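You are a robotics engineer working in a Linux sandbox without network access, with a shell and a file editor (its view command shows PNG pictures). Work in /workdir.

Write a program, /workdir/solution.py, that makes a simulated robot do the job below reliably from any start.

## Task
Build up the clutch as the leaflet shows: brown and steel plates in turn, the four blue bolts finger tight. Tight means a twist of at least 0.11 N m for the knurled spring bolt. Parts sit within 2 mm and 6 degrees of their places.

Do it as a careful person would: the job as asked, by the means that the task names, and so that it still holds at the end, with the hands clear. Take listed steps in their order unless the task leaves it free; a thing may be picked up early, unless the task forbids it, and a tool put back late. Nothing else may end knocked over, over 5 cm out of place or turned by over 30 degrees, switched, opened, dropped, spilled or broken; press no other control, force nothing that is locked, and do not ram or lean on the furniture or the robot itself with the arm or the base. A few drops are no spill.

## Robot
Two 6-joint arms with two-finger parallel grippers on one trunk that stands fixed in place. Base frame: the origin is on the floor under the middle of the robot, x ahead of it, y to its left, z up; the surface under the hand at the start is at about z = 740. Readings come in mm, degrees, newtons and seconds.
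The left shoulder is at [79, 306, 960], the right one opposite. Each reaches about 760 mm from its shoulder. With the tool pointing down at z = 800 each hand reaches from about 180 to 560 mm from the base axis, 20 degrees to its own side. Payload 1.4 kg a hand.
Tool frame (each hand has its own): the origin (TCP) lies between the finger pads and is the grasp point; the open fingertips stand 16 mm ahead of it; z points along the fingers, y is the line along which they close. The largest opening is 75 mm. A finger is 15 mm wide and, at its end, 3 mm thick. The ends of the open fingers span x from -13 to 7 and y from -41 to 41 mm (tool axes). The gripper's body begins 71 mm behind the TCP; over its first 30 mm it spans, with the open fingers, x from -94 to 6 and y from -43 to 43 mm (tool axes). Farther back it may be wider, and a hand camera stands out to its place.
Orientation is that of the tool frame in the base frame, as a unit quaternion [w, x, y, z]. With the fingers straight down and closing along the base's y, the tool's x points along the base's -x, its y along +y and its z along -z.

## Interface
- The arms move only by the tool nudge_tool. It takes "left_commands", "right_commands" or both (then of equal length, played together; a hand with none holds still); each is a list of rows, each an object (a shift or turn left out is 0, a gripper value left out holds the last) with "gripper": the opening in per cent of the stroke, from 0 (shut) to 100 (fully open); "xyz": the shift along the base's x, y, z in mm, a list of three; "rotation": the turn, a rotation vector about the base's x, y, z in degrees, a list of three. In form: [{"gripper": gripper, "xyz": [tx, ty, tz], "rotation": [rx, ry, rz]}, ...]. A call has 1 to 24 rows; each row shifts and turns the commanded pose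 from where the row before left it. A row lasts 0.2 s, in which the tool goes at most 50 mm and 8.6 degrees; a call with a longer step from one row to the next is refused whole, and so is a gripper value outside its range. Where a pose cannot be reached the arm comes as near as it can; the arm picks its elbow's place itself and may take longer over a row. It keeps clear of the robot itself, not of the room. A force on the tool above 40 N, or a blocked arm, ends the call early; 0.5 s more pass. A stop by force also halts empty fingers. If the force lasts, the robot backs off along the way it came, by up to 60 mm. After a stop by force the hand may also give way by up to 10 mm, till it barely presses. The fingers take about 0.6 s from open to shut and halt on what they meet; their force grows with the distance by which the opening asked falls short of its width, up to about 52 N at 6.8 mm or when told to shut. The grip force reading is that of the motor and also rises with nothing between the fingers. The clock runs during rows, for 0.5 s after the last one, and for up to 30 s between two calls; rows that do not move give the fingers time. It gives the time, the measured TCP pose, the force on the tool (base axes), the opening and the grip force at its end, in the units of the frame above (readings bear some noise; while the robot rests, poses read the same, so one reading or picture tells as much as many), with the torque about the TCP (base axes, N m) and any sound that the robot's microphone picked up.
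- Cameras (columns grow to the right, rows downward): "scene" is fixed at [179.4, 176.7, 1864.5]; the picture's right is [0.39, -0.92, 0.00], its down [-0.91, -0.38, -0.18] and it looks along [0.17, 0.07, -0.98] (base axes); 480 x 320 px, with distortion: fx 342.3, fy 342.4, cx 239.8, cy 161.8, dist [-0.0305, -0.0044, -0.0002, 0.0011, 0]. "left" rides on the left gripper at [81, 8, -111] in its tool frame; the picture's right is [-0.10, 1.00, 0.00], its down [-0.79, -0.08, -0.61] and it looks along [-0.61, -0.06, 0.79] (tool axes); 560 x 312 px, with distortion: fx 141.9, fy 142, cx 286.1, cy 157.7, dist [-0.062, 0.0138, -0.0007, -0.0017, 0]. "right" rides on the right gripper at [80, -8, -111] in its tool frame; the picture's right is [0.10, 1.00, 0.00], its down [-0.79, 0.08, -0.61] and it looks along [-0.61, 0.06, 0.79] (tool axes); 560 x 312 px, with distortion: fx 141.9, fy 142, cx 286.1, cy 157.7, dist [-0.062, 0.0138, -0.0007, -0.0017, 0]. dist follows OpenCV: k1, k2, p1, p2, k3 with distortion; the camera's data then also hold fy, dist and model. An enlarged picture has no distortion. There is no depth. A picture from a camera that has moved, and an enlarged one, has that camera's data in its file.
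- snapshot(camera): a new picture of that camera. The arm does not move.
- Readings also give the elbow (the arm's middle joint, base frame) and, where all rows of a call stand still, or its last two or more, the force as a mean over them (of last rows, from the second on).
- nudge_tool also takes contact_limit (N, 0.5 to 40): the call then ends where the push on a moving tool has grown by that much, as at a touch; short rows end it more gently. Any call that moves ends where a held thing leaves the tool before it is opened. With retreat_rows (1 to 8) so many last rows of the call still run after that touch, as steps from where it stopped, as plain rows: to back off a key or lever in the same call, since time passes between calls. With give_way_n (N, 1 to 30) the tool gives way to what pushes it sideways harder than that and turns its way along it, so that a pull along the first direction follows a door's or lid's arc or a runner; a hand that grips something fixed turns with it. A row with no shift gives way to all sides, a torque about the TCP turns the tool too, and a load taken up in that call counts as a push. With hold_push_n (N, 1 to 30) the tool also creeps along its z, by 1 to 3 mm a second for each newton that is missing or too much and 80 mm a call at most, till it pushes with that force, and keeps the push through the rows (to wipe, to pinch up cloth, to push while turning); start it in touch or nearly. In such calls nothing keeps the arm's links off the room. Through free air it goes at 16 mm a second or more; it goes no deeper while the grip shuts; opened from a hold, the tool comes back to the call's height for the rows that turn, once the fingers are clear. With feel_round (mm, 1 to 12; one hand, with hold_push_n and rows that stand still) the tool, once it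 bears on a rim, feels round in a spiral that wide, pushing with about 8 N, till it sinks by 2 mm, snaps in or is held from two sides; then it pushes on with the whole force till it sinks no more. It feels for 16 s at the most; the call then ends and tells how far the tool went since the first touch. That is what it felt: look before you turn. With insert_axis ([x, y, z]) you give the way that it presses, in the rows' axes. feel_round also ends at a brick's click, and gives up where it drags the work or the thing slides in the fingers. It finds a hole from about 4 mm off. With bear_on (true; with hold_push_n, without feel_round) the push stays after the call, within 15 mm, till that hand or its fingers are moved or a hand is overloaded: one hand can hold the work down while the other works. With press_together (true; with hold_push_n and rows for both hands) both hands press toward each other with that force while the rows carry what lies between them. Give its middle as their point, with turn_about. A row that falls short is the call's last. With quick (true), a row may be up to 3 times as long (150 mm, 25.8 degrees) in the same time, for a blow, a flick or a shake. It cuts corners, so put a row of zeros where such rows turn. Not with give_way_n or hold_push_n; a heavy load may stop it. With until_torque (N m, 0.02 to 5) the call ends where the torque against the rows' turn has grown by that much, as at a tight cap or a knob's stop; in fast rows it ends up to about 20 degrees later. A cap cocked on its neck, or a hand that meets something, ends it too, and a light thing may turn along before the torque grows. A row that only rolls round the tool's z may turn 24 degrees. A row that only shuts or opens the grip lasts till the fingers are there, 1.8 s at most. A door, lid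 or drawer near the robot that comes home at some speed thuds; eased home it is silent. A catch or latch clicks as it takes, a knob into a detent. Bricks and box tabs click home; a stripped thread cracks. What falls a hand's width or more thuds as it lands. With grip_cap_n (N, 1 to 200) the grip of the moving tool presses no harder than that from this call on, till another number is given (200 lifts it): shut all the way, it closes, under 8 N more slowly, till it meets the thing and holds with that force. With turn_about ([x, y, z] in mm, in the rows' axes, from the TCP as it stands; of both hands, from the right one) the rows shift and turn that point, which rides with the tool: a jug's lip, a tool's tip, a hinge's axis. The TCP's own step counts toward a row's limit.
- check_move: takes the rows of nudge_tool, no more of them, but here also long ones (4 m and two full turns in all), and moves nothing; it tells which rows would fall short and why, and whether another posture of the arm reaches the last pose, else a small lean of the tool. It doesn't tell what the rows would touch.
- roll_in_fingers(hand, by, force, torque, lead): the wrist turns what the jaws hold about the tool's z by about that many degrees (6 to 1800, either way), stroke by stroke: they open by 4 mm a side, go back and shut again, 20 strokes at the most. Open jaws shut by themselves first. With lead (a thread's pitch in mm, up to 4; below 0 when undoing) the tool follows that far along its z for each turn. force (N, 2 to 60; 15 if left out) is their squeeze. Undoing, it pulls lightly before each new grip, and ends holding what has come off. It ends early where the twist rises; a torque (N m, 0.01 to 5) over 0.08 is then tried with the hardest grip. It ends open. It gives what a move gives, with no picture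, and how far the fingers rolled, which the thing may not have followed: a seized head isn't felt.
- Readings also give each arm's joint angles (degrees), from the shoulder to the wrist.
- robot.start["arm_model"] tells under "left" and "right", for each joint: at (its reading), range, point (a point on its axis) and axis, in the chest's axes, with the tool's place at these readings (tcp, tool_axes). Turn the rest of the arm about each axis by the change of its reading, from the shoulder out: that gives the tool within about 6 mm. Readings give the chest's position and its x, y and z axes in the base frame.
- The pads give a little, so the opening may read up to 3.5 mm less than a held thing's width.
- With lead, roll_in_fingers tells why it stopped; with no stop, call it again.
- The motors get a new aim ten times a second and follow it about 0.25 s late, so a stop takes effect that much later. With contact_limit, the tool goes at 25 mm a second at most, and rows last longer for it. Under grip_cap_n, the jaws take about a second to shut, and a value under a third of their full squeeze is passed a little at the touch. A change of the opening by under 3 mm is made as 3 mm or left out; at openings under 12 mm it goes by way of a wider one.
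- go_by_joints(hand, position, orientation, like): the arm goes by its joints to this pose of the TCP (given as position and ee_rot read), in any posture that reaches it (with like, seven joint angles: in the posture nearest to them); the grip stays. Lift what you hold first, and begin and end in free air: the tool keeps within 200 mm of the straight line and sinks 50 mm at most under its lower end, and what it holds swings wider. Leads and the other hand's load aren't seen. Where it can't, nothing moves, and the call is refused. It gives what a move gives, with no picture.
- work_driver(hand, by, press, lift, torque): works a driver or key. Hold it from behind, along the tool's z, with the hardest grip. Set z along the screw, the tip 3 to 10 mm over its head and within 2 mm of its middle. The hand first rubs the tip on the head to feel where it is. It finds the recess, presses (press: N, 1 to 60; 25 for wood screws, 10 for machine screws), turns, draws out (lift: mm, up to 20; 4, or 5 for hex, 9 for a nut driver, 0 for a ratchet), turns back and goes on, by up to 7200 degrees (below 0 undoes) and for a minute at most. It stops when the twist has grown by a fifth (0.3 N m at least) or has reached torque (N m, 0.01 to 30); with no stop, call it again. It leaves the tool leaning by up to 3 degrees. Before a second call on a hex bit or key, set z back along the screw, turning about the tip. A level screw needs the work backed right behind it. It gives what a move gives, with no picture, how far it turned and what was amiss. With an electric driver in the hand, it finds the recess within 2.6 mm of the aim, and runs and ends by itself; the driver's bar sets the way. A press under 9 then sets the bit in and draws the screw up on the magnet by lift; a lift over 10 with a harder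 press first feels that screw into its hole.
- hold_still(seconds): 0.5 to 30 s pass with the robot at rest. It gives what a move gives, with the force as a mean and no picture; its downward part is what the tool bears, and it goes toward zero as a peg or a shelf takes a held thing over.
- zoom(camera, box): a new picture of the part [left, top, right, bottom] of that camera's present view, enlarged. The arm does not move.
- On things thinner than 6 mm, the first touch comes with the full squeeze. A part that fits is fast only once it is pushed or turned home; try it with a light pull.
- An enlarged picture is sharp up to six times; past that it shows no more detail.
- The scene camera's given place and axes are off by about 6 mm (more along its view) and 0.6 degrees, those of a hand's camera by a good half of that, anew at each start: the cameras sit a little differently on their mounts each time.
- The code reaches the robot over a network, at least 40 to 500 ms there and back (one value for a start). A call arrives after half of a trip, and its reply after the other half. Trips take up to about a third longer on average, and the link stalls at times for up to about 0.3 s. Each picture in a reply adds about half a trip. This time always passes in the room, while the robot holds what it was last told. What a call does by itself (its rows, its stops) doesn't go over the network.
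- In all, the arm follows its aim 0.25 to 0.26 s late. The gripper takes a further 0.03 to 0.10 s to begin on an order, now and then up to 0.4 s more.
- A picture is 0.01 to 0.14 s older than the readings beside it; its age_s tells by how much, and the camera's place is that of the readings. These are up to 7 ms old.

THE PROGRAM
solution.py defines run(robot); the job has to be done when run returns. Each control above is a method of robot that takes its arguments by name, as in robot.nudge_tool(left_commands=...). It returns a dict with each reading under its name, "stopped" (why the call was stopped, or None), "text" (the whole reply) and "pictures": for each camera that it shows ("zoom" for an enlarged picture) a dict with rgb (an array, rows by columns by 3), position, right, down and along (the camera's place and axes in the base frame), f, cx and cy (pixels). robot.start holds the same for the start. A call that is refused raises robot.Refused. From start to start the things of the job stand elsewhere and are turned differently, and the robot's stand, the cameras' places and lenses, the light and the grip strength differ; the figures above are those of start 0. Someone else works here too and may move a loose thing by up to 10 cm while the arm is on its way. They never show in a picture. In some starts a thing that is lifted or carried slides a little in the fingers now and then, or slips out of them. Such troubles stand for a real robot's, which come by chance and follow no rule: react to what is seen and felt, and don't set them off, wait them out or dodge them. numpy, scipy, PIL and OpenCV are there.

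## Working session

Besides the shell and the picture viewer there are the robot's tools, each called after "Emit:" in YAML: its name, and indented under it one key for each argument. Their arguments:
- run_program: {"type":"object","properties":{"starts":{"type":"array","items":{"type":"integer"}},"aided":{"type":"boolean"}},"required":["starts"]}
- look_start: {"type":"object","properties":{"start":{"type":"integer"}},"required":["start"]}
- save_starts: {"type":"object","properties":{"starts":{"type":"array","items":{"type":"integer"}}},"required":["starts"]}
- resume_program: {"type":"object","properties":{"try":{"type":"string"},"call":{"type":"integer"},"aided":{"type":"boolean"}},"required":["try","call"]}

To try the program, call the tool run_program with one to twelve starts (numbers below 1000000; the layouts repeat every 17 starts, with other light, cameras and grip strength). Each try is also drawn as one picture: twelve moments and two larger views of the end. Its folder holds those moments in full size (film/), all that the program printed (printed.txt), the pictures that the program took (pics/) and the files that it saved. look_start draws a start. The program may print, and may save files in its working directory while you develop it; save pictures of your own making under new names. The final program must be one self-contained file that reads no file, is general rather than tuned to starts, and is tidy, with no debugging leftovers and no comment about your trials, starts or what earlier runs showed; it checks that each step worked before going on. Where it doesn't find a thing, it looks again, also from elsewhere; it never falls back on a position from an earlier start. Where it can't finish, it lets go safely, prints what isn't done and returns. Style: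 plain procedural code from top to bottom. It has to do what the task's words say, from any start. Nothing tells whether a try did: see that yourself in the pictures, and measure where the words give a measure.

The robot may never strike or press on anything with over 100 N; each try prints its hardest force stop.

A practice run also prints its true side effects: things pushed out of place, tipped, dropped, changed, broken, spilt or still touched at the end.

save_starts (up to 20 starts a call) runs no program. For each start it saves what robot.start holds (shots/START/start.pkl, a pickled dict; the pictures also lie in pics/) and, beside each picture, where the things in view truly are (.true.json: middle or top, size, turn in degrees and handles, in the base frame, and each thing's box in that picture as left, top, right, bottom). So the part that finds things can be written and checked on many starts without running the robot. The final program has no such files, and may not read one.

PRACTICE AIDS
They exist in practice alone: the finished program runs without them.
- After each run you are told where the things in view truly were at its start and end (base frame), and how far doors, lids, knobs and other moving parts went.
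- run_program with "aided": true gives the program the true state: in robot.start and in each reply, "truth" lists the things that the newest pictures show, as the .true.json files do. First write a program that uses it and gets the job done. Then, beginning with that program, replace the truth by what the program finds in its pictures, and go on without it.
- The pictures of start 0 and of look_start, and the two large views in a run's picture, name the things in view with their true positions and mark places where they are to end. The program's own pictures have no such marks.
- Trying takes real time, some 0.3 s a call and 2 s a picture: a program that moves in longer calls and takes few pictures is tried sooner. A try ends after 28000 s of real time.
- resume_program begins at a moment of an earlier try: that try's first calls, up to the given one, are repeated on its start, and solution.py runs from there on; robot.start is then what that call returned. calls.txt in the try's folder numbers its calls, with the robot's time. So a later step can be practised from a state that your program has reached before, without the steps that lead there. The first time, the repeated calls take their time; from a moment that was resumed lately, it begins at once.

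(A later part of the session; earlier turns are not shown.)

```bash
cd /workdir; cat src/a_geom.py src/b_edges.py src/c_arm.py
```

```text
import numpy as np
import cv2
from scipy.spatial.transform import Rotation


# ---------------------------------------------------------------- geometry

def rot(axis, degrees):
    """Rotation matrix about the x, y or z axis (0, 1, 2)."""
    c, s = np.cos(np.radians(degrees)), np.sin(np.radians(degrees))
    i, j = (axis + 1) % 3, (axis + 2) % 3
    R = np.eye(3)
    R[i, i], R[i, j], R[j, i], R[j, j] = c, -s, s, c
    return R


def frame(position=(0, 0, 0), R=None):
    T = np.eye(4)
    T[:3, 3] = position
    if R is not None:
        T[:3, :3] = R
    return T


def inv(T):
    return frame(-T[:3, :3].T @ T[:3, 3], T[:3, :3].T)


def apply(T, points):
    return np.asarray(points, float) @ T[:3, :3].T + T[:3, 3]


def exp6(v):
    """Frame of a shift (mm) and a rotation vector (degrees)."""
    return frame(v[:3], cv2.Rodrigues(np.radians(np.asarray(v[3:], float)))[0])


def log6(T):
    return np.r_[T[:3, 3], Rotation.from_matrix(T[:3, :3]).as_rotvec(degrees=True)]


def flat(x, y, z, yaw=0.0):
    return frame((x, y, z), rot(2, yaw))


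def yaw_of(T):
    return np.degrees(np.arctan2(T[1, 0] - T[0, 1], T[0, 0] + T[1, 1]))


def tilt_of(T):
    return np.degrees(np.arccos(np.clip(T[2, 2], -1, 1)))


def wrap(angle, period=360.0):
    return (angle + period / 2) % period - period / 2


def polar(radius, degrees, z=0.0):
    return np.array([radius * np.cos(np.radians(degrees)), radius * np.sin(np.radians(degrees)), z])


# ---------------------------------------------------------------- fitting shapes to pictures
# An edge sample is a row: point (3), tangent (3), colour weights (3).  The weighted colour is
# higher on the tangent's left as seen from outside; weights of zero accept any contrast.

LIGHT = np.array([1.0, 1.0, 1.0]) / 3
RED = np.array([1.0, -0.6, -0.4])
BLUE = np.array([-0.7, -0.3, 1.0])
NOT_GREEN = np.array([0.6, -1.0, 0.4])
BROWN = np.array([1.0, -1.4, 0.3])
GREEN = -NOT_GREEN
WARM = np.array([1.0, -0.2, -0.1])
PALE = np.array([0.0, 0.0, 1.0])
ANY = np.zeros(3)


def arc(radius, z, colour, centre=(0, 0), start=0.0, end=360.0, step=1.5):
    """Samples of a level arc; the colour is higher inside it."""
    count = max(2, int(np.radians(end - start) * radius / step))
    a = np.radians(start + (np.arange(count) + 0.5) / count * (end - start))
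    c, s, zero = np.cos(a), np.sin(a), np.zeros(count)
    return np.c_[centre[0] + radius * c, centre[1] + radius * s, zero + z, -s, c, zero, np.tile(colour, (count, 1))]


def line(a, b, colour, step=1.5):
    a, b = np.asarray(a, float), np.asarray(b, float)
    length = np.linalg.norm(b - a)
    count = max(1, int(round(length / step)))
    along = (np.arange(count)[:, None] + 0.5) / count
    return np.c_[a + along * (b - a), np.tile((b - a) / length, (count, 1)), np.tile(colour, (count, 1))]


def repeated(edges, count, first=0.0):
    """The samples, repeated evenly round the z axis."""
    turns = [rot(2, first + 360.0 * i / count).T for i in range(count)]
    return np.vstack([np.c_[edges[:, :3] @ R, edges[:, 3:6] @ R, edges[:, 6:]] for R in turns])


def bearing_of(eye, centre=(0, 0)):
    return np.degrees(np.arctan2(eye[1] - centre[1], eye[0] - centre[0]))


def flanks(radius, low, high, colour, eye, centre=(0, 0), step=1.0):
    """The two outline edges of an upright cylinder seen from the eye; the colour is higher inside."""
    middle = np.array([centre[0], centre[1], 0.0])
    half = np.degrees(np.arccos(min(1.0, radius / max(1e-6, np.hypot(*(eye[:2] - middle[:2]))))))
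    a = bearing_of(eye, centre)
    return np.vstack([line(middle + polar(radius, a + half, low), middle + polar(radius, a + half, high), colour, step),
                      line(middle + polar(radius, a - half, high), middle + polar(radius, a - half, low), colour, step)])


def near_arc(radius, z, colour, eye, centre=(0, 0), half=70.0, step=1.0):
    a = bearing_of(eye, centre)
    return arc(radius, z, colour, centre, a - half, a + half, step)


def far_arc(radius, z, colour, eye, centre=(0, 0), half=90.0, step=1.0):
    a = bearing_of(eye, centre) + 180
    return arc(radius, z, colour, centre, a - half, a + half, step)


def behind_tube(points, eye, outer, low, high, inner=0.0, centre=(0, 0)):
    """Which points are hidden from the eye by an upright tube or cylinder."""
    ray = eye - points
    start = points[:, :2] - centre
    rise = np.where(np.abs(ray[:, 2]) < 1e-6, 1e-6, ray[:, 2])
    t0, t1 = (low - points[:, 2]) / rise, (high - points[:, 2]) / rise
    first = np.maximum(np.minimum(t0, t1), 1.2 / np.linalg.norm(ray, axis=1))
    last = np.minimum(np.maximum(t0, t1), 1.0)
    nearest = np.clip(-(start * ray[:, :2]).sum(1) / np.maximum((ray[:, :2] ** 2).sum(1), 1e-9), first, last)
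    least, at_first, at_last = [np.linalg.norm(start + t[:, None] * ray[:, :2], axis=1) for t in (nearest, first, last)]
    return (first < last) & (least < outer) & (np.maximum(at_first, at_last) > inner)


def behind_solids(points, eye, solids):
    """Which points are hidden from the eye by upright tubes, each (centre, inner, outer, low, high)."""
    covered = np.zeros(len(points), bool)
    for centre, inner, outer, low, high in solids:
        covered |= behind_tube(points, eye, outer + 0.5, low, high, inner - 0.5, centre)
    return covered


# A view is an undistorted picture: its image, focal length, centre, the camera's pose, and a test for covered points.

def softened(rgb):
    return cv2.GaussianBlur(np.asarray(rgb, np.float32), (0, 0), 0.7)


def project(view, points):
    seen = apply(inv(view["camera"]), points)
    return seen[..., :2] / np.maximum(seen[..., 2:], 1.0) * view["f"] + view["centre"]


def ray_of(view, pixel):
    ray = view["camera"][:3, :3] @ np.r_[(pixel - view["centre"]) / view["f"], 1.0]
    return ray / np.linalg.norm(ray)


def sample(image, pixels):
    shape = pixels.shape[:-1]
    grid = pixels.reshape(shape[0], -1, 2).astype(np.float32)
    return cv2.remap(image, grid, None, cv2.INTER_LINEAR, borderMode=cv2.BORDER_REPLICATE).reshape(*shape, -1)


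def in_picture(view, pixels, margin=3):
    height, width = view["image"].shape[:2]
    return (pixels > margin).all(-1) & (pixels[..., 0] < width - 1 - margin) & (pixels[..., 1] < height - 1 - margin)


def close_up(view, point, half, detail):
    """What lies within `half` mm of a point, as a camera turned toward it would show it with `detail` mm to a pixel."""
    toward = apply(inv(view["camera"]), point)
    distance = np.linalg.norm(toward)
    R = Rotation.align_vectors([toward], [[0, 0, 1]])[0].as_matrix()
    size, fine = int(2 * half / detail), int(np.ceil(0.8 * detail * view["f"] / toward[2].clip(0.3 * distance)))
    lenses = [np.array([[f, 0, u], [0, f, v], [0, 0, 1]]) for f, (u, v) in
              ((view["f"], view["centre"]), (fine * distance / detail, [(size * fine - 1) / 2] * 2))]
    image = cv2.warpPerspective(view["image"], lenses[0] @ R @ np.linalg.inv(lenses[1]), (size * fine,) * 2,
                                flags=cv2.INTER_LINEAR | cv2.WARP_INVERSE_MAP, borderMode=cv2.BORDER_REPLICATE)
    return {"image": softened(cv2.resize(image, (size, size), interpolation=cv2.INTER_AREA)), "f": distance / detail,
            "centre": np.full(2, (size - 1) / 2), "camera": view["camera"] @ frame(R=R), "hidden": view["hidden"], "slopes": {}}


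def visible(view, shape, T):
    """The samples of a shape at T that nothing covers.  shape(eye) gives them all, for an eye in the shape's frame."""
    edges = shape(apply(inv(T), view["camera"][:3, 3]))
    return edges[~view["hidden"](apply(T, edges[:, :3]))]


def edges_in_view(view, T, edges):
    """The samples that fall into the picture, with their pixels and normals."""
    points = apply(T, edges[:, :3])
    pixels, depth = project(view, points), apply(inv(view["camera"]), points)[:, 2]
    tangent = project(view, points + 0.1 * edges[:, 3:6] @ T[:3, :3].T) - pixels
    length = np.linalg.norm(tangent, axis=1)
    keep = in_picture(view, pixels) & (depth > 20) & (length * depth > 0.02 * view["f"])
    tangent = tangent[keep] / length[keep, None]
    return edges[keep], pixels[keep], np.c_[tangent[:, 1], -tangent[:, 0]]


def match_edges(view, pixels, normals, colours, reach):
    """For each sample, the offset along its normal to the best edge within reach, and that edge's strength."""
    steps = np.arange(-np.ceil(reach) - 2, np.ceil(reach) + 3)
    along = np.c_[-normals[:, 1], normals[:, 0]]
    where = pixels[:, None] + steps[None, :, None] * normals[:, None]
    profile = sum(sample(view["image"], where + k * along[:, None]) for k in (-1.2, 0.0, 1.2)) / 3
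    slope = (profile[:, 2:] - profile[:, :-2]) / 2
    signed = np.abs(colours).sum(1) > 0
    response = np.where(signed[:, None], (slope * colours[:, None]).sum(2), np.linalg.norm(slope, axis=2) / 1.7)
    before, at, after = response[:, :-2], response[:, 1:-1], response[:, 2:]
    strength = at / (profile[:, 2:-2].mean(2) + 25)
    peak = (at >= before) & (at > after) & (strength > 0.008)
    rating = np.where(peak, np.sqrt(np.maximum(strength, 0)) * np.exp(-0.5 * (steps[2:-2] / (0.75 * reach)) ** 2), 0)
    rows, best = np.arange(len(pixels)), rating.argmax(1)
    b, m, a = before[rows, best], at[rows, best], after[rows, best]
    offset = steps[2:-2][best] + np.clip(0.5 * (b - a) / np.minimum(b - 2 * m + a, -1e-6), -0.5, 0.5)
    return offset, np.where(rating[rows, best] > 0, strength[rows, best], 0.0)


def fit_edges(view, edges, T, spread, reaches, expected):
    """Moves the pose T till the samples lie on the picture's edges, looking less far (in pixels) in each round.
    It is drawn toward `expected`, with `spread` as its standard deviations or its information matrix.
    Gives the pose and the share of samples that met an edge."""
    prior = np.diag(1.0 / np.asarray(spread, float) ** 2) if np.ndim(spread) == 1 else spread
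    for reach in reaches:
        shown, pixels, normals = edges_in_view(view, T, edges)
        if len(shown) < 25:
            return T, 0.0
        offset, strength = match_edges(view, pixels, normals, shown[:, 6:], reach)
        seen = inv(view["camera"]) @ T
        points = apply(seen, shown[:, :3])
        pull = (np.c_[normals, -(normals * points[:, :2]).sum(1) / points[:, 2]] * view["f"] / points[:, 2:]) @ seen[:3, :3]
        rows = np.c_[pull, np.radians(np.cross(shown[:, :3], pull))]
        drift, step = log6(inv(expected) @ T), np.zeros(6)
        for width in (1.2 * reach, 0.8 * reach, max(1.2, 0.5 * reach)):
            weight = np.minimum(strength / 0.03, 1.0) * np.maximum(0, 1 - ((offset - rows @ step) / width) ** 2) ** 2
            weight /= max(1.0, 0.5 * reach) ** 2
            step = np.linalg.solve(rows.T @ (rows * weight[:, None]) + prior, rows.T @ (weight * offset) - prior @ drift)
        T = T @ exp6(step)
    return T, float(((strength > 0) & (np.abs(offset - rows @ step) < 1.0)).mean())


def slope_maps(view, colour, blur):
    """Softened and evened gradients of one colour weighting, kept with the view."""
    key = (tuple(colour), blur)
    if key not in view["slopes"]:
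        weights = colour if colour.any() else LIGHT
        plain = cv2.GaussianBlur(view["image"] @ weights.astype(np.float32), (0, 0), blur)
        level = cv2.GaussianBlur(view["image"] @ LIGHT.astype(np.float32), (0, 0), 2 * blur) + 25
        gx, gy = [cv2.Sobel(plain, cv2.CV_32F, *d, scale=blur / 8) / level for d in ((1, 0), (0, 1))]
        size = np.hypot(gx, gy) + 0.03
        view["slopes"][key] = (gx / size, gy / size)
    return view["slopes"][key]


def shifted_poses(view, edges, T, radius, count=2, blur=2.0):
    """Slides the samples over the picture by up to `radius` pixels; gives the best (likeness, pose) pairs."""
    edges, pixels, normals = edges_in_view(view, T, edges)
    if len(edges) < 25:
        return []
    pick = np.linspace(0, len(edges) - 1, min(len(edges), 220)).astype(int)
    step = max(1, int(round(blur)))
    radius = int(radius) // step * step
    likeness = np.zeros((2 * radius // step + 1,) * 2, np.float32)
    padded = {}
    for (u, v), (nx, ny), colour in zip(np.round(pixels[pick]).astype(int), normals[pick].tolist(), map(tuple, edges[pick, 6:])):
        if colour not in padded:
            padded[colour] = [np.pad(g, radius) for g in slope_maps(view, np.array(colour), blur)]
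        gx, gy = [g[v:v + 2 * radius + 1:step, u:u + 2 * radius + 1:step] for g in padded[colour]]
        response = gx * nx + gy * ny
        likeness += response * np.abs(response) if any(colour) else 0.6 * response ** 2
    peaks = np.argwhere(likeness >= cv2.dilate(likeness, np.ones((5, 5), np.uint8)))
    middle, eye = apply(T, edges[:, :3].mean(0)), view["camera"][:3, 3]
    poses = []
    for row, column in peaks[np.argsort(-likeness[tuple(peaks.T)])[:count]]:
        ray = ray_of(view, project(view, middle) + np.array([column, row]) * step - radius)
        poses.append((float(likeness[row, column]) / len(pick), frame(eye + ray * np.linalg.norm(middle - eye) - middle) @ T))
    return poses


def refit(view, shape, guess, spread, expected=None, first=(12, 9, 6, 5)):
    """The shape's pose near the guess, and the share of its outline that was seen there."""
    T, expected = guess, guess if expected is None else expected
    for reaches in (first, (4, 3, 2, 2)):
        T, share = fit_edges(view, visible(view, shape, T), T, spread, reaches, expected)
    return T, share


def search(view, shape, guess, spread, radius, yaws=(0,), enough=1.0, expected=None):
    """Like refit, for a shape that may be up to `radius` mm off the guess and turned by any of the yaws."""
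    best = refit(view, shape, guess, spread, expected)
    if best[1] >= enough:
        return best
    sight = guess[:3, 3] - view["camera"][:3, 3]
    distance = np.linalg.norm(sight)
    found = []
    for yaw in yaws:
        for farther in (-10, 0, 10) if distance < 400 else (0,):
            T = frame(sight / distance * farther) @ guess @ flat(0, 0, 0, yaw)
            found += shifted_poses(view, visible(view, shape, T), T, min(150, radius * view["f"] / distance))
    for _, T in sorted(found, key=lambda pair: -pair[0])[:4]:
        if best[1] < enough:
            best = max(best, refit(view, shape, T, spread, expected, (6, 5)), key=lambda fit: fit[1])
    return best


# ---------------------------------------------------------------- the arm's kinematics

SIDE = {"left": 1.0, "right": -1.0}
BUILDER, HELPER = "left", "right"
TCP = np.array([44.1, 0.0, 166.5])
FOREARM = np.hypot(245.0, 60.0)


def shoulder(hand):
    return np.array([60.0, 300.0 * SIDE[hand], 960.4])


def forward(hand, q):
    s = SIDE[hand]
    R = rot(2, -s * q[0])
    p = shoulder(hand) + R @ [20.0, 0, 0]
    for angle, link in zip(q[1:4], ([0, 0, 264.0], [-60.0, 0, 245.0], [0, 0, 74.2])):
        R = R @ rot(1, angle)
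        p = p + R @ link
    R = R @ rot(0, -s * (q[4] - 90)) @ rot(2, -s * q[5])
    return frame(p + R @ TCP, R)


def inverse(hand, T):
    """Joint angles for a tool pose, or None beyond the arm's length."""
    s = SIDE[hand]
    wrist = T[:3, 3] - T[:3, :3] @ TCP - shoulder(hand)
    heading = np.degrees(np.arctan2(wrist[1], wrist[0]))
    R = rot(2, -heading) @ T[:3, :3]
    pitch = np.degrees(np.arctan2(R[0, 2], R[2, 2])) % 360
    swing = np.degrees(np.arcsin(np.clip(-R[1, 2], -1, 1)))
    roll = np.degrees(np.arctan2(R[1, 0], R[1, 1]))
    x, _, z = rot(2, -heading) @ wrist - rot(1, pitch) @ [0, 0, 74.2] - [20.0, 0, 0]
    cosine = (x * x + z * z - 264.0 ** 2 - FOREARM ** 2) / (2 * 264.0 * FOREARM)
    if abs(cosine) > 1:
        return None
    bend = np.arccos(cosine)
    upper = np.degrees(np.arctan2(x, z) - np.arctan2(FOREARM * np.sin(bend), 264.0 + FOREARM * np.cos(bend)))
    elbow = np.degrees(bend + np.arctan2(60.0, 245.0))
    return np.array([-s * heading, upper, elbow, pitch - upper - elbow, 90 - s * swing, -s * roll])
```

```bash
cd /workdir; cat src/d_shapes.py src/e_motion.py src/f_look.py
```

```text
# ---------------------------------------------------------------- the parts' shapes (mm)
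# A part's frame has z along its axis and its origin at its lowest point; a bolt's is under its head.

TABLE = 740.0
POSTS = [polar(27.0, a)[:2] for a in (45, 135, 225, 315)]
POST_TOP, HUB_TOP, RIM_TOP, NUT_TOP = 66.0, 50.1, 54.0, 36.0

RIM_HALF = np.vstack([line([65.6, 1, RIM_TOP], [64.11, 14.1, RIM_TOP], LIGHT), line([63.85, 15.09, RIM_TOP], [61.9, 14.65, RIM_TOP], LIGHT, 0.65),
                      line([61.87, 13.6, RIM_TOP], [63.24, 1, RIM_TOP], LIGHT)])
BASKET_RIM = repeated(np.vstack([RIM_HALF, RIM_HALF * [1, -1, 1, -1, 1, -1, 1, 1, 1]]), 8, 22.5)
BASKET_HUB = np.vstack([arc(40.0, HUB_TOP, -LIGHT), repeated(arc(43.65, HUB_TOP, LIGHT, start=11, end=19), 12)])
BASKET_SOLIDS = [((0, 0), 63, 65.5, 10, RIM_TOP), ((0, 0), 40, 43.5, 20, HUB_TOP), ((0, 0), 0, 11.5, 20, NUT_TOP)]
BASKET_SOLIDS += [(centre, 0, 5, 20, POST_TOP - 0.6) for centre in POSTS]
BROWN_PLATE = np.vstack([
    repeated(np.vstack([arc(59.3, 3, BROWN, start=2, end=13, step=4), arc(47.56, 3, -BROWN, start=2, end=13, step=4),
                        line([48, 0.86, 3], [57, 0.86, 3], BROWN, 4.5), line([57, -0.86, 3], [48, -0.86, 3], BROWN, 4.5)]), 24),
    repeated(np.vstack([line([65, -5, 3], [65, 5, 3], PALE), line([60, -6, 3], [64.3, -6, 3], PALE, 0.8),
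                        line([64.3, 6, 3], [60, 6, 3], PALE, 0.8)]), 8)])
STEEL_PLATE = np.vstack([
    arc(59, 2, LIGHT, step=2),
    repeated(np.vstack([arc(45.87, 2, -LIGHT, start=6, end=24), line([43.27, 2.4, 2], [43.27, -2.4, 2], LIGHT),
                        line([43.4, -3.13, 2], [45.2, -3.13, 2], LIGHT, 0.6), line([45.2, 3.13, 2], [43.4, 3.13, 2], LIGHT, 0.6)]), 12)])


def moved(edges, T):
    return np.c_[apply(T, edges[:, :3]), edges[:, 3:6] @ T[:3, :3].T, edges[:, 6:]]


def placed(shape, T, eye):
    """Edge samples of a shape that stands at T."""
    return moved(shape(apply(inv(T), eye)), T)


def post_top(eye, centre):
    return np.vstack([far_arc(3.02, 65.52, -LIGHT, eye, centre, step=0.8), near_arc(3.17, POST_TOP, -LIGHT, eye, centre, 40, 0.8),
                      far_arc(4.8, POST_TOP, LIGHT, eye, centre, 40, 0.8), near_arc(5.03, 65.6, LIGHT, eye, centre, 90)])


def basket_shape(eye, solids=BASKET_SOLIDS):
    """What shows of the basket with these solids in it."""
    edges = np.vstack([BASKET_RIM, BASKET_HUB] + [post_top(eye, centre) for centre in POSTS])
    return edges[~behind_solids(edges[:, :3], eye, solids)]


def brown_shape(eye):
    return BROWN_PLATE


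def rough_brown_shape(eye):
    return np.vstack([arc(59.6, 3, BROWN, step=3), arc(47.3, 3, -BROWN, step=3)])


def steel_shape(eye):
    return STEEL_PLATE


def red_shape(eye):
    edges = np.vstack([far_arc(58, 20, RED, eye, half=95, step=2), near_arc(58, 20, LIGHT, eye, half=70, step=2),
                       repeated(arc(9.38, 20, -LIGHT, (27, 0)), 4, 45)])
    edges = edges[~behind_tube(edges[:, :3], eye, 13, 20, 35)]
    return np.vstack([edges, arc(6.66, 33.8, -LIGHT, step=1), near_arc(11.9, 33.8, LIGHT, eye),
                      far_arc(11.9, 33.8, ANY, eye), flanks(11.9, 21, 33, ANY, eye)])


def rod_shape(eye):
    return np.vstack([arc(3.12, 36, LIGHT, step=0.5), flanks(4.0, 1.5, 34, ANY, eye, step=0.7), near_arc(4.0, 0.9, ANY, eye, step=0.4)])


def standing_rod_shape(eye):
    return np.vstack([arc(3.12, 36, LIGHT, step=0.5), flanks(4.0, 16, 34, NOT_GREEN, eye, step=0.7), near_arc(7.71, 13.6, LIGHT, eye),
                      flanks(7.84, 1, 11, -LIGHT, eye), near_arc(7.84, 0.25, -LIGHT, eye, half=80)])


def pusher_shape(eye, against=ANY):
    flange = np.vstack([far_arc(12.77, 8.91, against, eye), near_arc(12.77, 6.34, against, eye, half=85), near_arc(12.57, 8.91, LIGHT, eye, half=60)])
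    foot = np.vstack([near_arc(8.39, 0.17, against, eye, half=85, step=0.7), flanks(8.39, 0.8, 5, against, eye, step=0.7)])
    return np.vstack([flange[~behind_tube(flange[:, :3], eye, 6.8, 9, 21.5)], foot[~behind_tube(foot[:, :3], eye, 13.6, 6.4, 9.2)],
                      near_arc(4.31, 20.97, LIGHT, eye, half=110, step=0.7), near_arc(5.72, 19.4, LIGHT, eye, step=0.7),
                      flanks(5.72, 10, 18.5, -LIGHT, eye, step=0.7), near_arc(5.72, 8.94, -LIGHT, eye, half=80, step=0.7)])


def standing_pusher_shape(eye):
    return pusher_shape(eye, NOT_GREEN)


def bearing_shape(eye):
    return np.vstack([far_arc(12.75, 2.26, WARM, eye), near_arc(12.75, 1.77, WARM, eye, half=80), near_arc(6.46, 2.05, -WARM, eye, half=85)])


def washer_shape(eye):
    return np.vstack([far_arc(12.77, 1.56, WARM, eye), near_arc(12.77, 1.35, WARM, eye, half=85), near_arc(6.44, 1.47, -WARM, eye, half=85)])


def spring_shape(eye):
    """Both edges of the lit side of the wire, where no nearer coil covers them."""
    turns = np.arange(0.5, 252) / 36
    angle = 2 * np.pi * turns
    wire = np.c_[7.21 * np.cos(angle), 7.21 * np.sin(angle), np.interp(turns, [0, 1, 6, 7], [1.73, 4.27, 27.32, 29.6])]
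    tangent = np.c_[-np.sin(angle), np.cos(angle), np.full(len(angle), 0.09)]
    distance = np.linalg.norm(wire - eye, axis=1)
    sight = (wire - eye) / distance[:, None]
    across = np.cross(sight, tangent)
    size = np.linalg.norm(across, axis=1)
    nearer_coil = (np.abs(angle[:, None] - angle) > 1.2) & (distance < distance[:, None])
    edges = []
    for side in (1, -1):
        outward = side * across / size[:, None]
        beside = wire + outward - eye
        beside /= np.linalg.norm(beside, axis=1)[:, None]
        gap = np.sqrt(np.maximum(0, 1 - (beside @ sight.T) ** 2)) * distance
        clear = ~((gap < 1.4) & nearer_coil).any(1) & (size > 0.5)
        edge = wire + (0.63 + 0.46 * outward[:, 2:] - 0.25 * outward[:, 2:] ** 2) * outward
        edges.append(np.c_[edge, side * tangent, np.tile(LIGHT, (len(wire), 1))][clear])
    return np.vstack(edges)


def bolt_shape(eye):
    return np.vstack([near_arc(8.89, 10.8, LIGHT, eye, half=80), far_arc(9.19, 10.8, BLUE, eye, half=60),
                      near_arc(9.83, -0.1, BLUE, eye, half=80), flanks(9.83, 1.5, 9.5, BLUE, eye, step=0.7)])


def tray_outline(half_length, half_width, low, high, colour, eye):
    """A tray with rounded corners: its foot on the sides that face the eye, its rim on the others."""
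    sides = []
    for k, (a, b) in enumerate([(half_length, half_width), (half_width, half_length)] * 2):
        side = np.vstack([line([a, 12.8 - b, 0], [a, b - 12.8, 0], colour, 2.0), arc(12.8, 0, colour, (a - 12.8, b - 12.8), 0, 90, 2.0)])
        sides.append(moved(side, flat(0, 0, 0, 90 * k)))
    edges = np.vstack(sides)
    edges[:, 2] = np.where(((eye - edges[:, :3])[:, :2] * np.c_[edges[:, 4], -edges[:, 3]]).sum(1) > 0, low, high)
    return edges


def green_tray_shape(eye):
    return tray_outline(69.8, 109.6, 2.07, 11.13, GREEN, eye)


FINGER_END = 16.0
FINGER_DEPTHS = [-71.0, -28.0, -12.0, 0.0, 16.0]
FINGER_THICKNESS = [26.0, 13.8, 7.3, 5.4, 2.4]
FINGER_BACK = [-70.0, -38.0, -26.0, -16.0, -5.5]
FINGER_FRONT = 6.5


def finger_shape(opening):
    """Outline of the open fingers as their own camera sees it, in the tool frame."""
    y = opening / 2
    one = np.vstack([line((6.3, y + 0.8, 16), (6.3, y + 1.6, 16), LIGHT, 0.12), line((6.92, y + 2.56, 14.5), (6.46, y + 5.4, 0), LIGHT, 0.9),
                     line((6.85, y + 7.34, -12), (7.06, y + 13.84, -28), LIGHT, 1.0), line((-27.3, y, -14), (-18.5, y, 0), LIGHT, 1.4)])
    return np.vstack([one, one * [1, -1, 1, -1, 1, -1, 1, 1, 1]])


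def in_fingers(points, opening, margin=0.0):
    """Which points of the tool frame lie inside a finger."""
    x, beyond, z = points[..., 0], np.abs(points[..., 1]) - opening / 2, points[..., 2]
    return ((z < FINGER_END + margin) & (beyond > -margin) & (beyond < np.interp(z, FINGER_DEPTHS, FINGER_THICKNESS) + margin)
            & (x < FINGER_FRONT + margin) & (x > np.interp(z, FINGER_DEPTHS, FINGER_BACK) - margin))


# ---------------------------------------------------------------- the parts and how they are held
# rest: its height over the table as it is laid out; sure: how much of its outline has to show; width: between the
# fingers; gap: more opening on the way in; offset: of the grip from the axis; tip and touch: heights of the fingertips
# and of the pads' contact; headings: (first, step) of the hand against the part; period: of its turn in the basket;
# loose: how far it may shift as it is gripped; mouth: its height in the basket where it first meets its guide; need: how
# far below that it is surely guided; extra: how much farther it is lowered.

def kind_of(shape, solids, rest, **more):
    solids = [((0, 0), *solid) for solid in solids]
    return {"shape": shape, "rough": shape, "solids": solids, "rest": rest, "radius": max(solid[2] for solid in solids), "sure": 0.7,
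            "low": min(solid[3] for solid in solids), "top": max(solid[4] for solid in solids), "period": 0, "yaws": (0,), **more}


def part_of(shape, solids, rest, width, tip, touch, mouth, need, **more):
    return {"bare": shape, "width": width, "tip": tip, "touch": touch, "mouth": mouth, "need": need, "gap": 14.0, "offset": 0.0,
            "headings": (0, 5), "loose": 1.0, "pitch": 3.0, "extra": 0.0, "tolerance": 0.9, **kind_of(shape, solids, rest, **more)}


KINDS = {
    "basket": kind_of(basket_shape, [(0, 80, 0, 13), (0, 66, 13, 66)], 0.0, period=90, yaws=range(0, 90, 6)),
    "green tray": kind_of(green_tray_shape, [(0, 126, 0, 12)], 0.0, period=180, yaws=range(-18, 19, 6), sure=0.6),
    "brown plate": part_of(brown_shape, [(47.5, 60, 0, 3)], 11.0, 17.5, -1.5, 1.5, 54.0, -1.0, radius=65, offset=56.25,
                           headings=(0, 45), period=45, yaws=range(0, 45, 5), tolerance=1.3, rough=rough_brown_shape),
    "steel plate": part_of(steel_shape, [(45, 59, 0, 2)], 11.0, 13.1, -1.8, 1.0, 52.0, -3.0, offset=52.4,
                           headings=(15, 30), period=30, yaws=range(0, 30, 5), tolerance=1.3),
    "push rod": part_of(standing_rod_shape, [(0, 4, 0, 36)], 4.0, 8.0, 20.0, 28.0, NUT_TOP, 4.0, loose=0.3, extra=3.0, bare=rod_shape),
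    "pusher": part_of(standing_pusher_shape, [(0, 8.4, 0, 6.3), (0, 12.8, 6.3, 8.9), (0, 5.7, 8.9, 21)], 4.0, 11.5, 11.5, 16.0, 42.0, 2.5,
                      gap=24.0, loose=0.6, extra=2.0, bare=pusher_shape, sure=0.75),
    "needle bearing": part_of(bearing_shape, [(6.4, 12.8, 0, 2.2)], 11.0, 25.6, -2.8, 1.0, 57.5, 3.0, gap=11.0, extra=3.0, sure=0.88, brass=True),
    "washer": part_of(washer_shape, [(6.4, 12.8, 0, 1.5)], 11.0, 25.6, -2.8, 0.7, 57.5, 3.0, gap=11.0, extra=2.0, sure=0.88, brass=False),
    "pressure plate": part_of(red_shape, [(0, 58, 12, 20), (0, 38, 0, 12), (0, 12, 20, 33.8)], 4.0, 23.8, 23.0, 28.5, POST_TOP, 25.0,
                              gap=16.0, period=90, yaws=range(0, 90, 10), extra=3.0),
    "spring": part_of(spring_shape, [(0, 8.3, 0, 30.5)], 2.0, 16.5, 18.0, 25.0, POST_TOP, 13.0, yaws=range(0, 360, 60), loose=0.6, sure=0.66),
    "bolt": part_of(bolt_shape, [(0, 3, -13, 0), (0, 9.9, 0, 10.8)], 18.4, 19.7, 1.5, 6.0, 79.0, 3.2, loose=0.5, pitch=1.0),
}
SMALL_PARTS = ["push rod", "pusher", "needle bearing", "washer", "spring", "bolt"]

# The leaflet's steps: the part, its spot in the basket and its height there.  Springs and bolts go in crosswise.
MIDDLE = np.zeros(2)
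CROSSWISE = [POSTS[k] for k in (0, 2, 1, 3)]
BOLT_LOOSE, BOLT_TIGHT = 72.6, 66.0
STEPS = [(("brown plate", "steel plate")[k % 2], MIDDLE, 29.8 + 4.6 * (k // 2) + 2.7 * (k % 2)) for k in range(7)]
STEPS += [("push rod", MIDDLE, 6.0), ("pusher", MIDDLE, 37.0), ("needle bearing", MIDDLE, 45.7), ("washer", MIDDLE, 47.9)]
STEPS += [("pressure plate", MIDDLE, 35.0)] + [("spring", post, 37.0) for post in CROSSWISE] + [("bolt", post, BOLT_TIGHT) for post in CROSSWISE]


# ---------------------------------------------------------------- moving the arms
# Poses are in the frame of the readings.  That frame is off by millimetres and degrees, so each goal
# comes from a fresh picture and each move is made relative to where the hand reads now.

SIDE_STEP = np.array([0.9, 0.0, -0.8, 0.8, 1.5, 2.0])
REVERSAL = np.array([0.0, -0.8, 0.0, 1.0, 0.0, 0.0])
JOINT_LOW = np.array([-140.0, -80.0, 36.0, -82.0, 10.0, -110.0])
JOINT_HIGH = np.array([165.0, 110.0, 168.0, 82.0, 170.0, 110.0])
STROKE = 75.0
STILL = {"xyz": [0, 0, 0]}
CARRY_HEIGHT = TABLE + 100.0


def camera_pose(picture):
    axes = np.array([picture["right"], picture["down"], picture["along"]], float).T
    return frame(picture["position"], Rotation.from_matrix(axes).as_matrix())


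def take_reading(bot, reply):
    bot["reply"] = reply
    for hand in SIDE:
        w, x, y, z = reply[hand + "_ee_rot"]
        bot["pose"][hand] = frame(reply[hand + "_position"], Rotation.from_quat([x, y, z, w]).as_matrix())
        bot["opening"][hand] = reply[hand + "_opening"]


def connect(robot):
    """What the program knows.  Places are noted as the scene camera sees them; each hand sees them a little shifted."""
    pictures = robot.start["pictures"]
    bot = {"robot": robot, "lens": pictures, "pose": {"scene": camera_pose(pictures["scene"])}, "opening": {}, "held": dict.fromkeys(SIDE),
           "places": {name: [] for name in KINDS}, "shift": dict.fromkeys(pictures, np.eye(4)), "solids": list(BASKET_SOLIDS),
           "steps": list(STEPS), "fallen": None, "rails": None}
    take_reading(bot, robot.start)
    bot["given mount"] = {camera: inv(pose) @ camera_pose(pictures[camera]) for camera, pose in bot["pose"].items()}
    bot["mount"] = dict(bot["given mount"])
    return bot


def tool_rotation(yaw, lean):
    """Fingers down and leaning toward `yaw`, closing level across it."""
    return rot(2, yaw) @ rot(1, -lean) @ np.diag([-1.0, 1.0, -1.0])


def heading_of(T):
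    return np.degrees(np.arctan2(-T[0, 1], T[1, 1]))


def raised(T, height, up=(0, 0, 1)):
    return frame(height * np.asarray(up, float)) @ T


def joint_margin(hand, T):
    q = inverse(hand, T)
    return -90.0 if q is None else float(np.minimum(q - JOINT_LOW, JOINT_HIGH - q).min())


def difference(start, end):
    """Shift and rotation vector, in base axes, from one pose to another."""
    return end[:3, 3] - start[:3, 3], Rotation.from_matrix(end[:3, :3] @ start[:3, :3].T).as_rotvec(degrees=True)


def between(start, end, step=36.0):
    """Evenly spaced poses after the start, up to the end."""
    shift, turn = difference(start, end)
    count = int(max(1, np.ceil(np.linalg.norm(shift) / step), np.ceil(np.linalg.norm(turn) / 8.0)))
    return [frame(start[:3, 3] + shift * k / count, exp6(np.r_[0, 0, 0, turn * k / count])[:3, :3] @ start[:3, :3])
            for k in range(1, count + 1)]


def row_from(start, end):
    shift, turn = difference(start, end)
    return {"xyz": [round(float(v), 3) for v in shift], "rotation": [round(float(v), 4) for v in turn]}


def send(bot, hand, rows):
    """Plays rows.  A stop, or a part that is gone from the fingers, ends the attempt."""
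    for first in range(0, len(rows), 24):
        take_reading(bot, bot["robot"].nudge_tool(**{hand + "_commands": rows[first:first + 24]}))
        held, stopped = bot["held"][hand], bot["reply"]["stopped"]
        if held and (bot["opening"][hand] < held["part"]["width"] - 6 or "left the tool" in str(stopped)):
            bot["held"][hand] = None
            bot["fallen"] = (held["name"], apply(inv(bot["shift"][hand]) @ bot["pose"][hand], held["pose"][:3, 3]))
            raise RuntimeError(f"the {held['name']} slipped out of the fingers")
        if stopped:
            raise RuntimeError(f"the {hand} arm stopped: {stopped}")


def grip_row(opening):
    return {"gripper": float(np.clip(100 * opening / STROKE, 0, 100))}


def rows_through(start, legs):
    poses = [start]
    for pose, step in legs:
        poses += between(poses[-1], pose, step)
    return [row_from(*pair) for pair in zip(poses, poses[1:])]


def move(bot, hand, legs, opening=None, rest=1, origin=None):
    """Goes through legs of (pose, mm per row).  A hand that presses on something is short of its aim: `origin` then
    tells where it was last sent."""
    rows = rows_through(bot["pose"][hand] if origin is None else origin, legs) + [STILL] * rest
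    if opening is not None:
        rows[0] = {**rows[0], **grip_row(opening)}
    send(bot, hand, rows)
    if np.linalg.norm((bot["pose"][hand] - legs[-1][0])[:3, 3]) > 30:
        raise RuntimeError(f"the {hand} arm fell short of its goal")


def joints_turned(hand, T, turns):
    q = inverse(hand, T)
    return T if q is None else forward(hand, q + turns)


def way_down(hand, goal, height, up=(0, 0, 1)):
    """Legs that always bring each joint to the goal from the same side, so that its friction and play repeat."""
    top = raised(goal, height, up)
    return [(joints_turned(hand, top, SIDE_STEP), 36), (top, 5), (raised(goal, 4, up), 6), (goal, 2)]


def lift(bot, hand, height, up=(0, 0, 1), origin=None):
    """Straight up, with a lead for the joints that have to reverse against their friction."""
    here = bot["pose"][hand]
    lead = joints_turned(hand, here, REVERSAL)
    move(bot, hand, [(lead, 36), (raised(lead, 16, up), 4), (raised(here, height, up), 12)], origin=origin, rest=2)


def cruise(hand, start, end):
    """Legs along the straight line, kept away from the arm's own base."""
    nearest = min(290.0, *[np.linalg.norm(T[:2, 3] - shoulder(hand)[:2]) for T in (start, end)])
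    legs = []
    for T in between(start, end, 40):
        out = np.r_[T[:2, 3] - shoulder(hand)[:2], 0]
        legs.append((frame(out * max(0.0, nearest / np.linalg.norm(out) - 1)) @ T, 48))
    return legs


def travel(bot, hand, goal, opening=None):
    """Up to carrying height, across, and down to the goal."""
    here, held = bot["pose"][hand], bot["held"][hand]
    height = CARRY_HEIGHT + FINGER_END + (held["part"]["tip"] - held["part"]["low"] if held else 0)
    start, end = [raised(T, max(0.0, height - T[2, 3])) for T in (here, raised(goal, 12))]
    legs = [(start, 36)] + cruise(hand, start, end) if np.linalg.norm((goal - here)[:2, 3]) > 25 else []
    move(bot, hand, legs + way_down(hand, goal, 12), opening, rest=2)


def park(bot, hand):
    """Takes the hand out to its own side, clear of the work and of the other arm."""
    goal = frame(shoulder(hand) + polar(290, 80 * SIDE[hand], -30), tool_rotation(80 * SIDE[hand], 0))
    if np.linalg.norm((goal - bot["pose"][hand])[:3, 3]) > 40:
        travel(bot, hand, goal)


# ---------------------------------------------------------------- taking pictures

def outline(T, radius, low, high):
    """Points round an upright cylinder at T."""
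    return apply(T, [polar(radius, a, z) for a in range(0, 360, 30) for z in (low, high)])


def covering(bot, camera, with_held=True, with_basket=True):
    """A test that tells which points are behind the camera's own fingers, what they hold, or the basket."""
    tool, held = bot["pose"][camera], bot["held"].get(camera)
    eye = (tool @ bot["mount"][camera])[:3, 3]
    opening = max(bot["opening"].get(camera, 0), held["part"]["width"] if held else 0)
    things = [(tool @ held["pose"], held["part"]["solids"])] if held and with_held else []
    if with_basket:
        things += [(bot["shift"][camera] @ place, bot["solids"]) for place in bot["places"]["basket"]]

    def hidden(points):
        covered = np.zeros(len(points), bool)
        if camera in SIDE:
            start = apply(inv(tool), eye)
            rays = apply(inv(tool), points) - start
            length = np.linalg.norm(rays, axis=1)[:, None, None]
            along = 65 + np.linspace(0, 1, 30)[None, :, None] * (np.minimum(length - 2, 175) - 65)
            covered = in_fingers(start + along * rays[:, None] / length, opening, 0.7 if with_held else 0.0).any(1)
        for T, solids in things:
            covered |= behind_solids(apply(inv(T), points), apply(inv(T), eye), solids)
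        return covered
    return hidden


def pixels_of(bot, camera, points):
    """Where the points lie in the camera's plain picture, and that picture's size."""
    lens = bot["lens"][camera]
    size = np.array(lens["rgb"].shape[1::-1], float)
    seen = apply(inv(bot["pose"][camera] @ bot["mount"][camera]), points)
    seen = np.c_[np.clip(seen[:, :2] / np.maximum(seen[:, 2:], 20), -0.65 * size / lens["f"], 0.65 * size / lens["f"]), np.ones(len(seen))]
    matrix = np.array([[lens["f"], 0, lens["cx"]], [0, lens["fy"], lens["cy"]], [0, 0, 1]], float)
    return cv2.projectPoints(seen, np.zeros(3), np.zeros(3), matrix, np.array(lens["dist"], float))[0].reshape(-1, 2), size


def enlarged(bot, camera, low, high):
    picture = bot["robot"].zoom(camera=camera, box=[int(round(v)) for v in np.r_[low, high]])["pictures"]["zoom"]
    bot["pose"][camera] = camera_pose(picture) @ inv(bot["given mount"][camera])
    return {"image": picture["rgb"], "f": float(picture["f"]), "centre": np.array([picture["cx"], picture["cy"]], float),
            "camera": bot["pose"][camera] @ bot["mount"][camera], "hidden": covering(bot, camera), "slopes": {}}


def look(bot, camera, points):
    """An enlarged picture that takes in these points."""
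    pixels, size = pixels_of(bot, camera, points)
    low, high = pixels.min(0) - 4, pixels.max(0) + 4
    half = size / 2 * np.clip(((high - low) / size).max(), 1 / 6, 0.8)
    middle = np.clip((low + high) / 2, half, size - half)
    view = enlarged(bot, camera, middle - half, middle + half)
    return {**view, "image": softened(view["image"])}


def panorama(bot, camera, points):
    """The sharpest picture of these points, put together from enlarged ones; None if they are out of sight."""
    pixels, size = pixels_of(bot, camera, points)
    fields = np.unique(np.floor(6 * pixels / size), axis=0)
    tiles = [enlarged(bot, camera, field * size / 6, (field + 1) * size / 6) for field in fields if 0 <= field.min() <= field.max() < 6]
    if not tiles:
        return None
    f = np.median([tile["f"] for tile in tiles])
    corners = np.array([(corner - tile["centre"]) * f / tile["f"] for tile in tiles for corner in (0, size)])
    centre, (width, height) = -corners.min(0), np.ptp(corners, axis=0).astype(int)
    image = np.full((height, width, 3), 90, np.uint8)
    for tile in tiles:
        scale = f / tile["f"]
        cv2.warpAffine(np.ascontiguousarray(tile["image"], np.uint8), np.c_[scale * np.eye(2), centre - scale * tile["centre"]],
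                       (width, height), image, cv2.INTER_LINEAR, cv2.BORDER_TRANSPARENT)
    return {**tiles[0], "image": image, "f": f, "centre": centre}


def calibrate_mount(bot, hand):
    """Finds where the camera truly sits on the hand, from the open fingers in its picture."""
    tool, given = bot["pose"][hand], bot["given mount"][hand]
    edges = finger_shape(bot["opening"][hand])
    view = look(bot, hand, apply(tool, edges[:, :3]))
    fits = [fit_edges(view, edges, T, (5, 5, 5, 0.15, 0.15, 0.15), (10, 8, 6, 4, 3, 2, 2), tool)
            for farther in (-0.03, 0.0, 0.03) for _, T in shifted_poses(view, edges, tool @ frame(-farther * given[:3, 3]), 50, 1)]
    T, share = max(fits, key=lambda fit: fit[1], default=(tool, 0.0))
    say('mount', hand, share, log6(inv(given) @ inv(T) @ view["camera"]))
    if share > 0.45:
        bot["mount"][hand] = inv(T) @ view["camera"]
```

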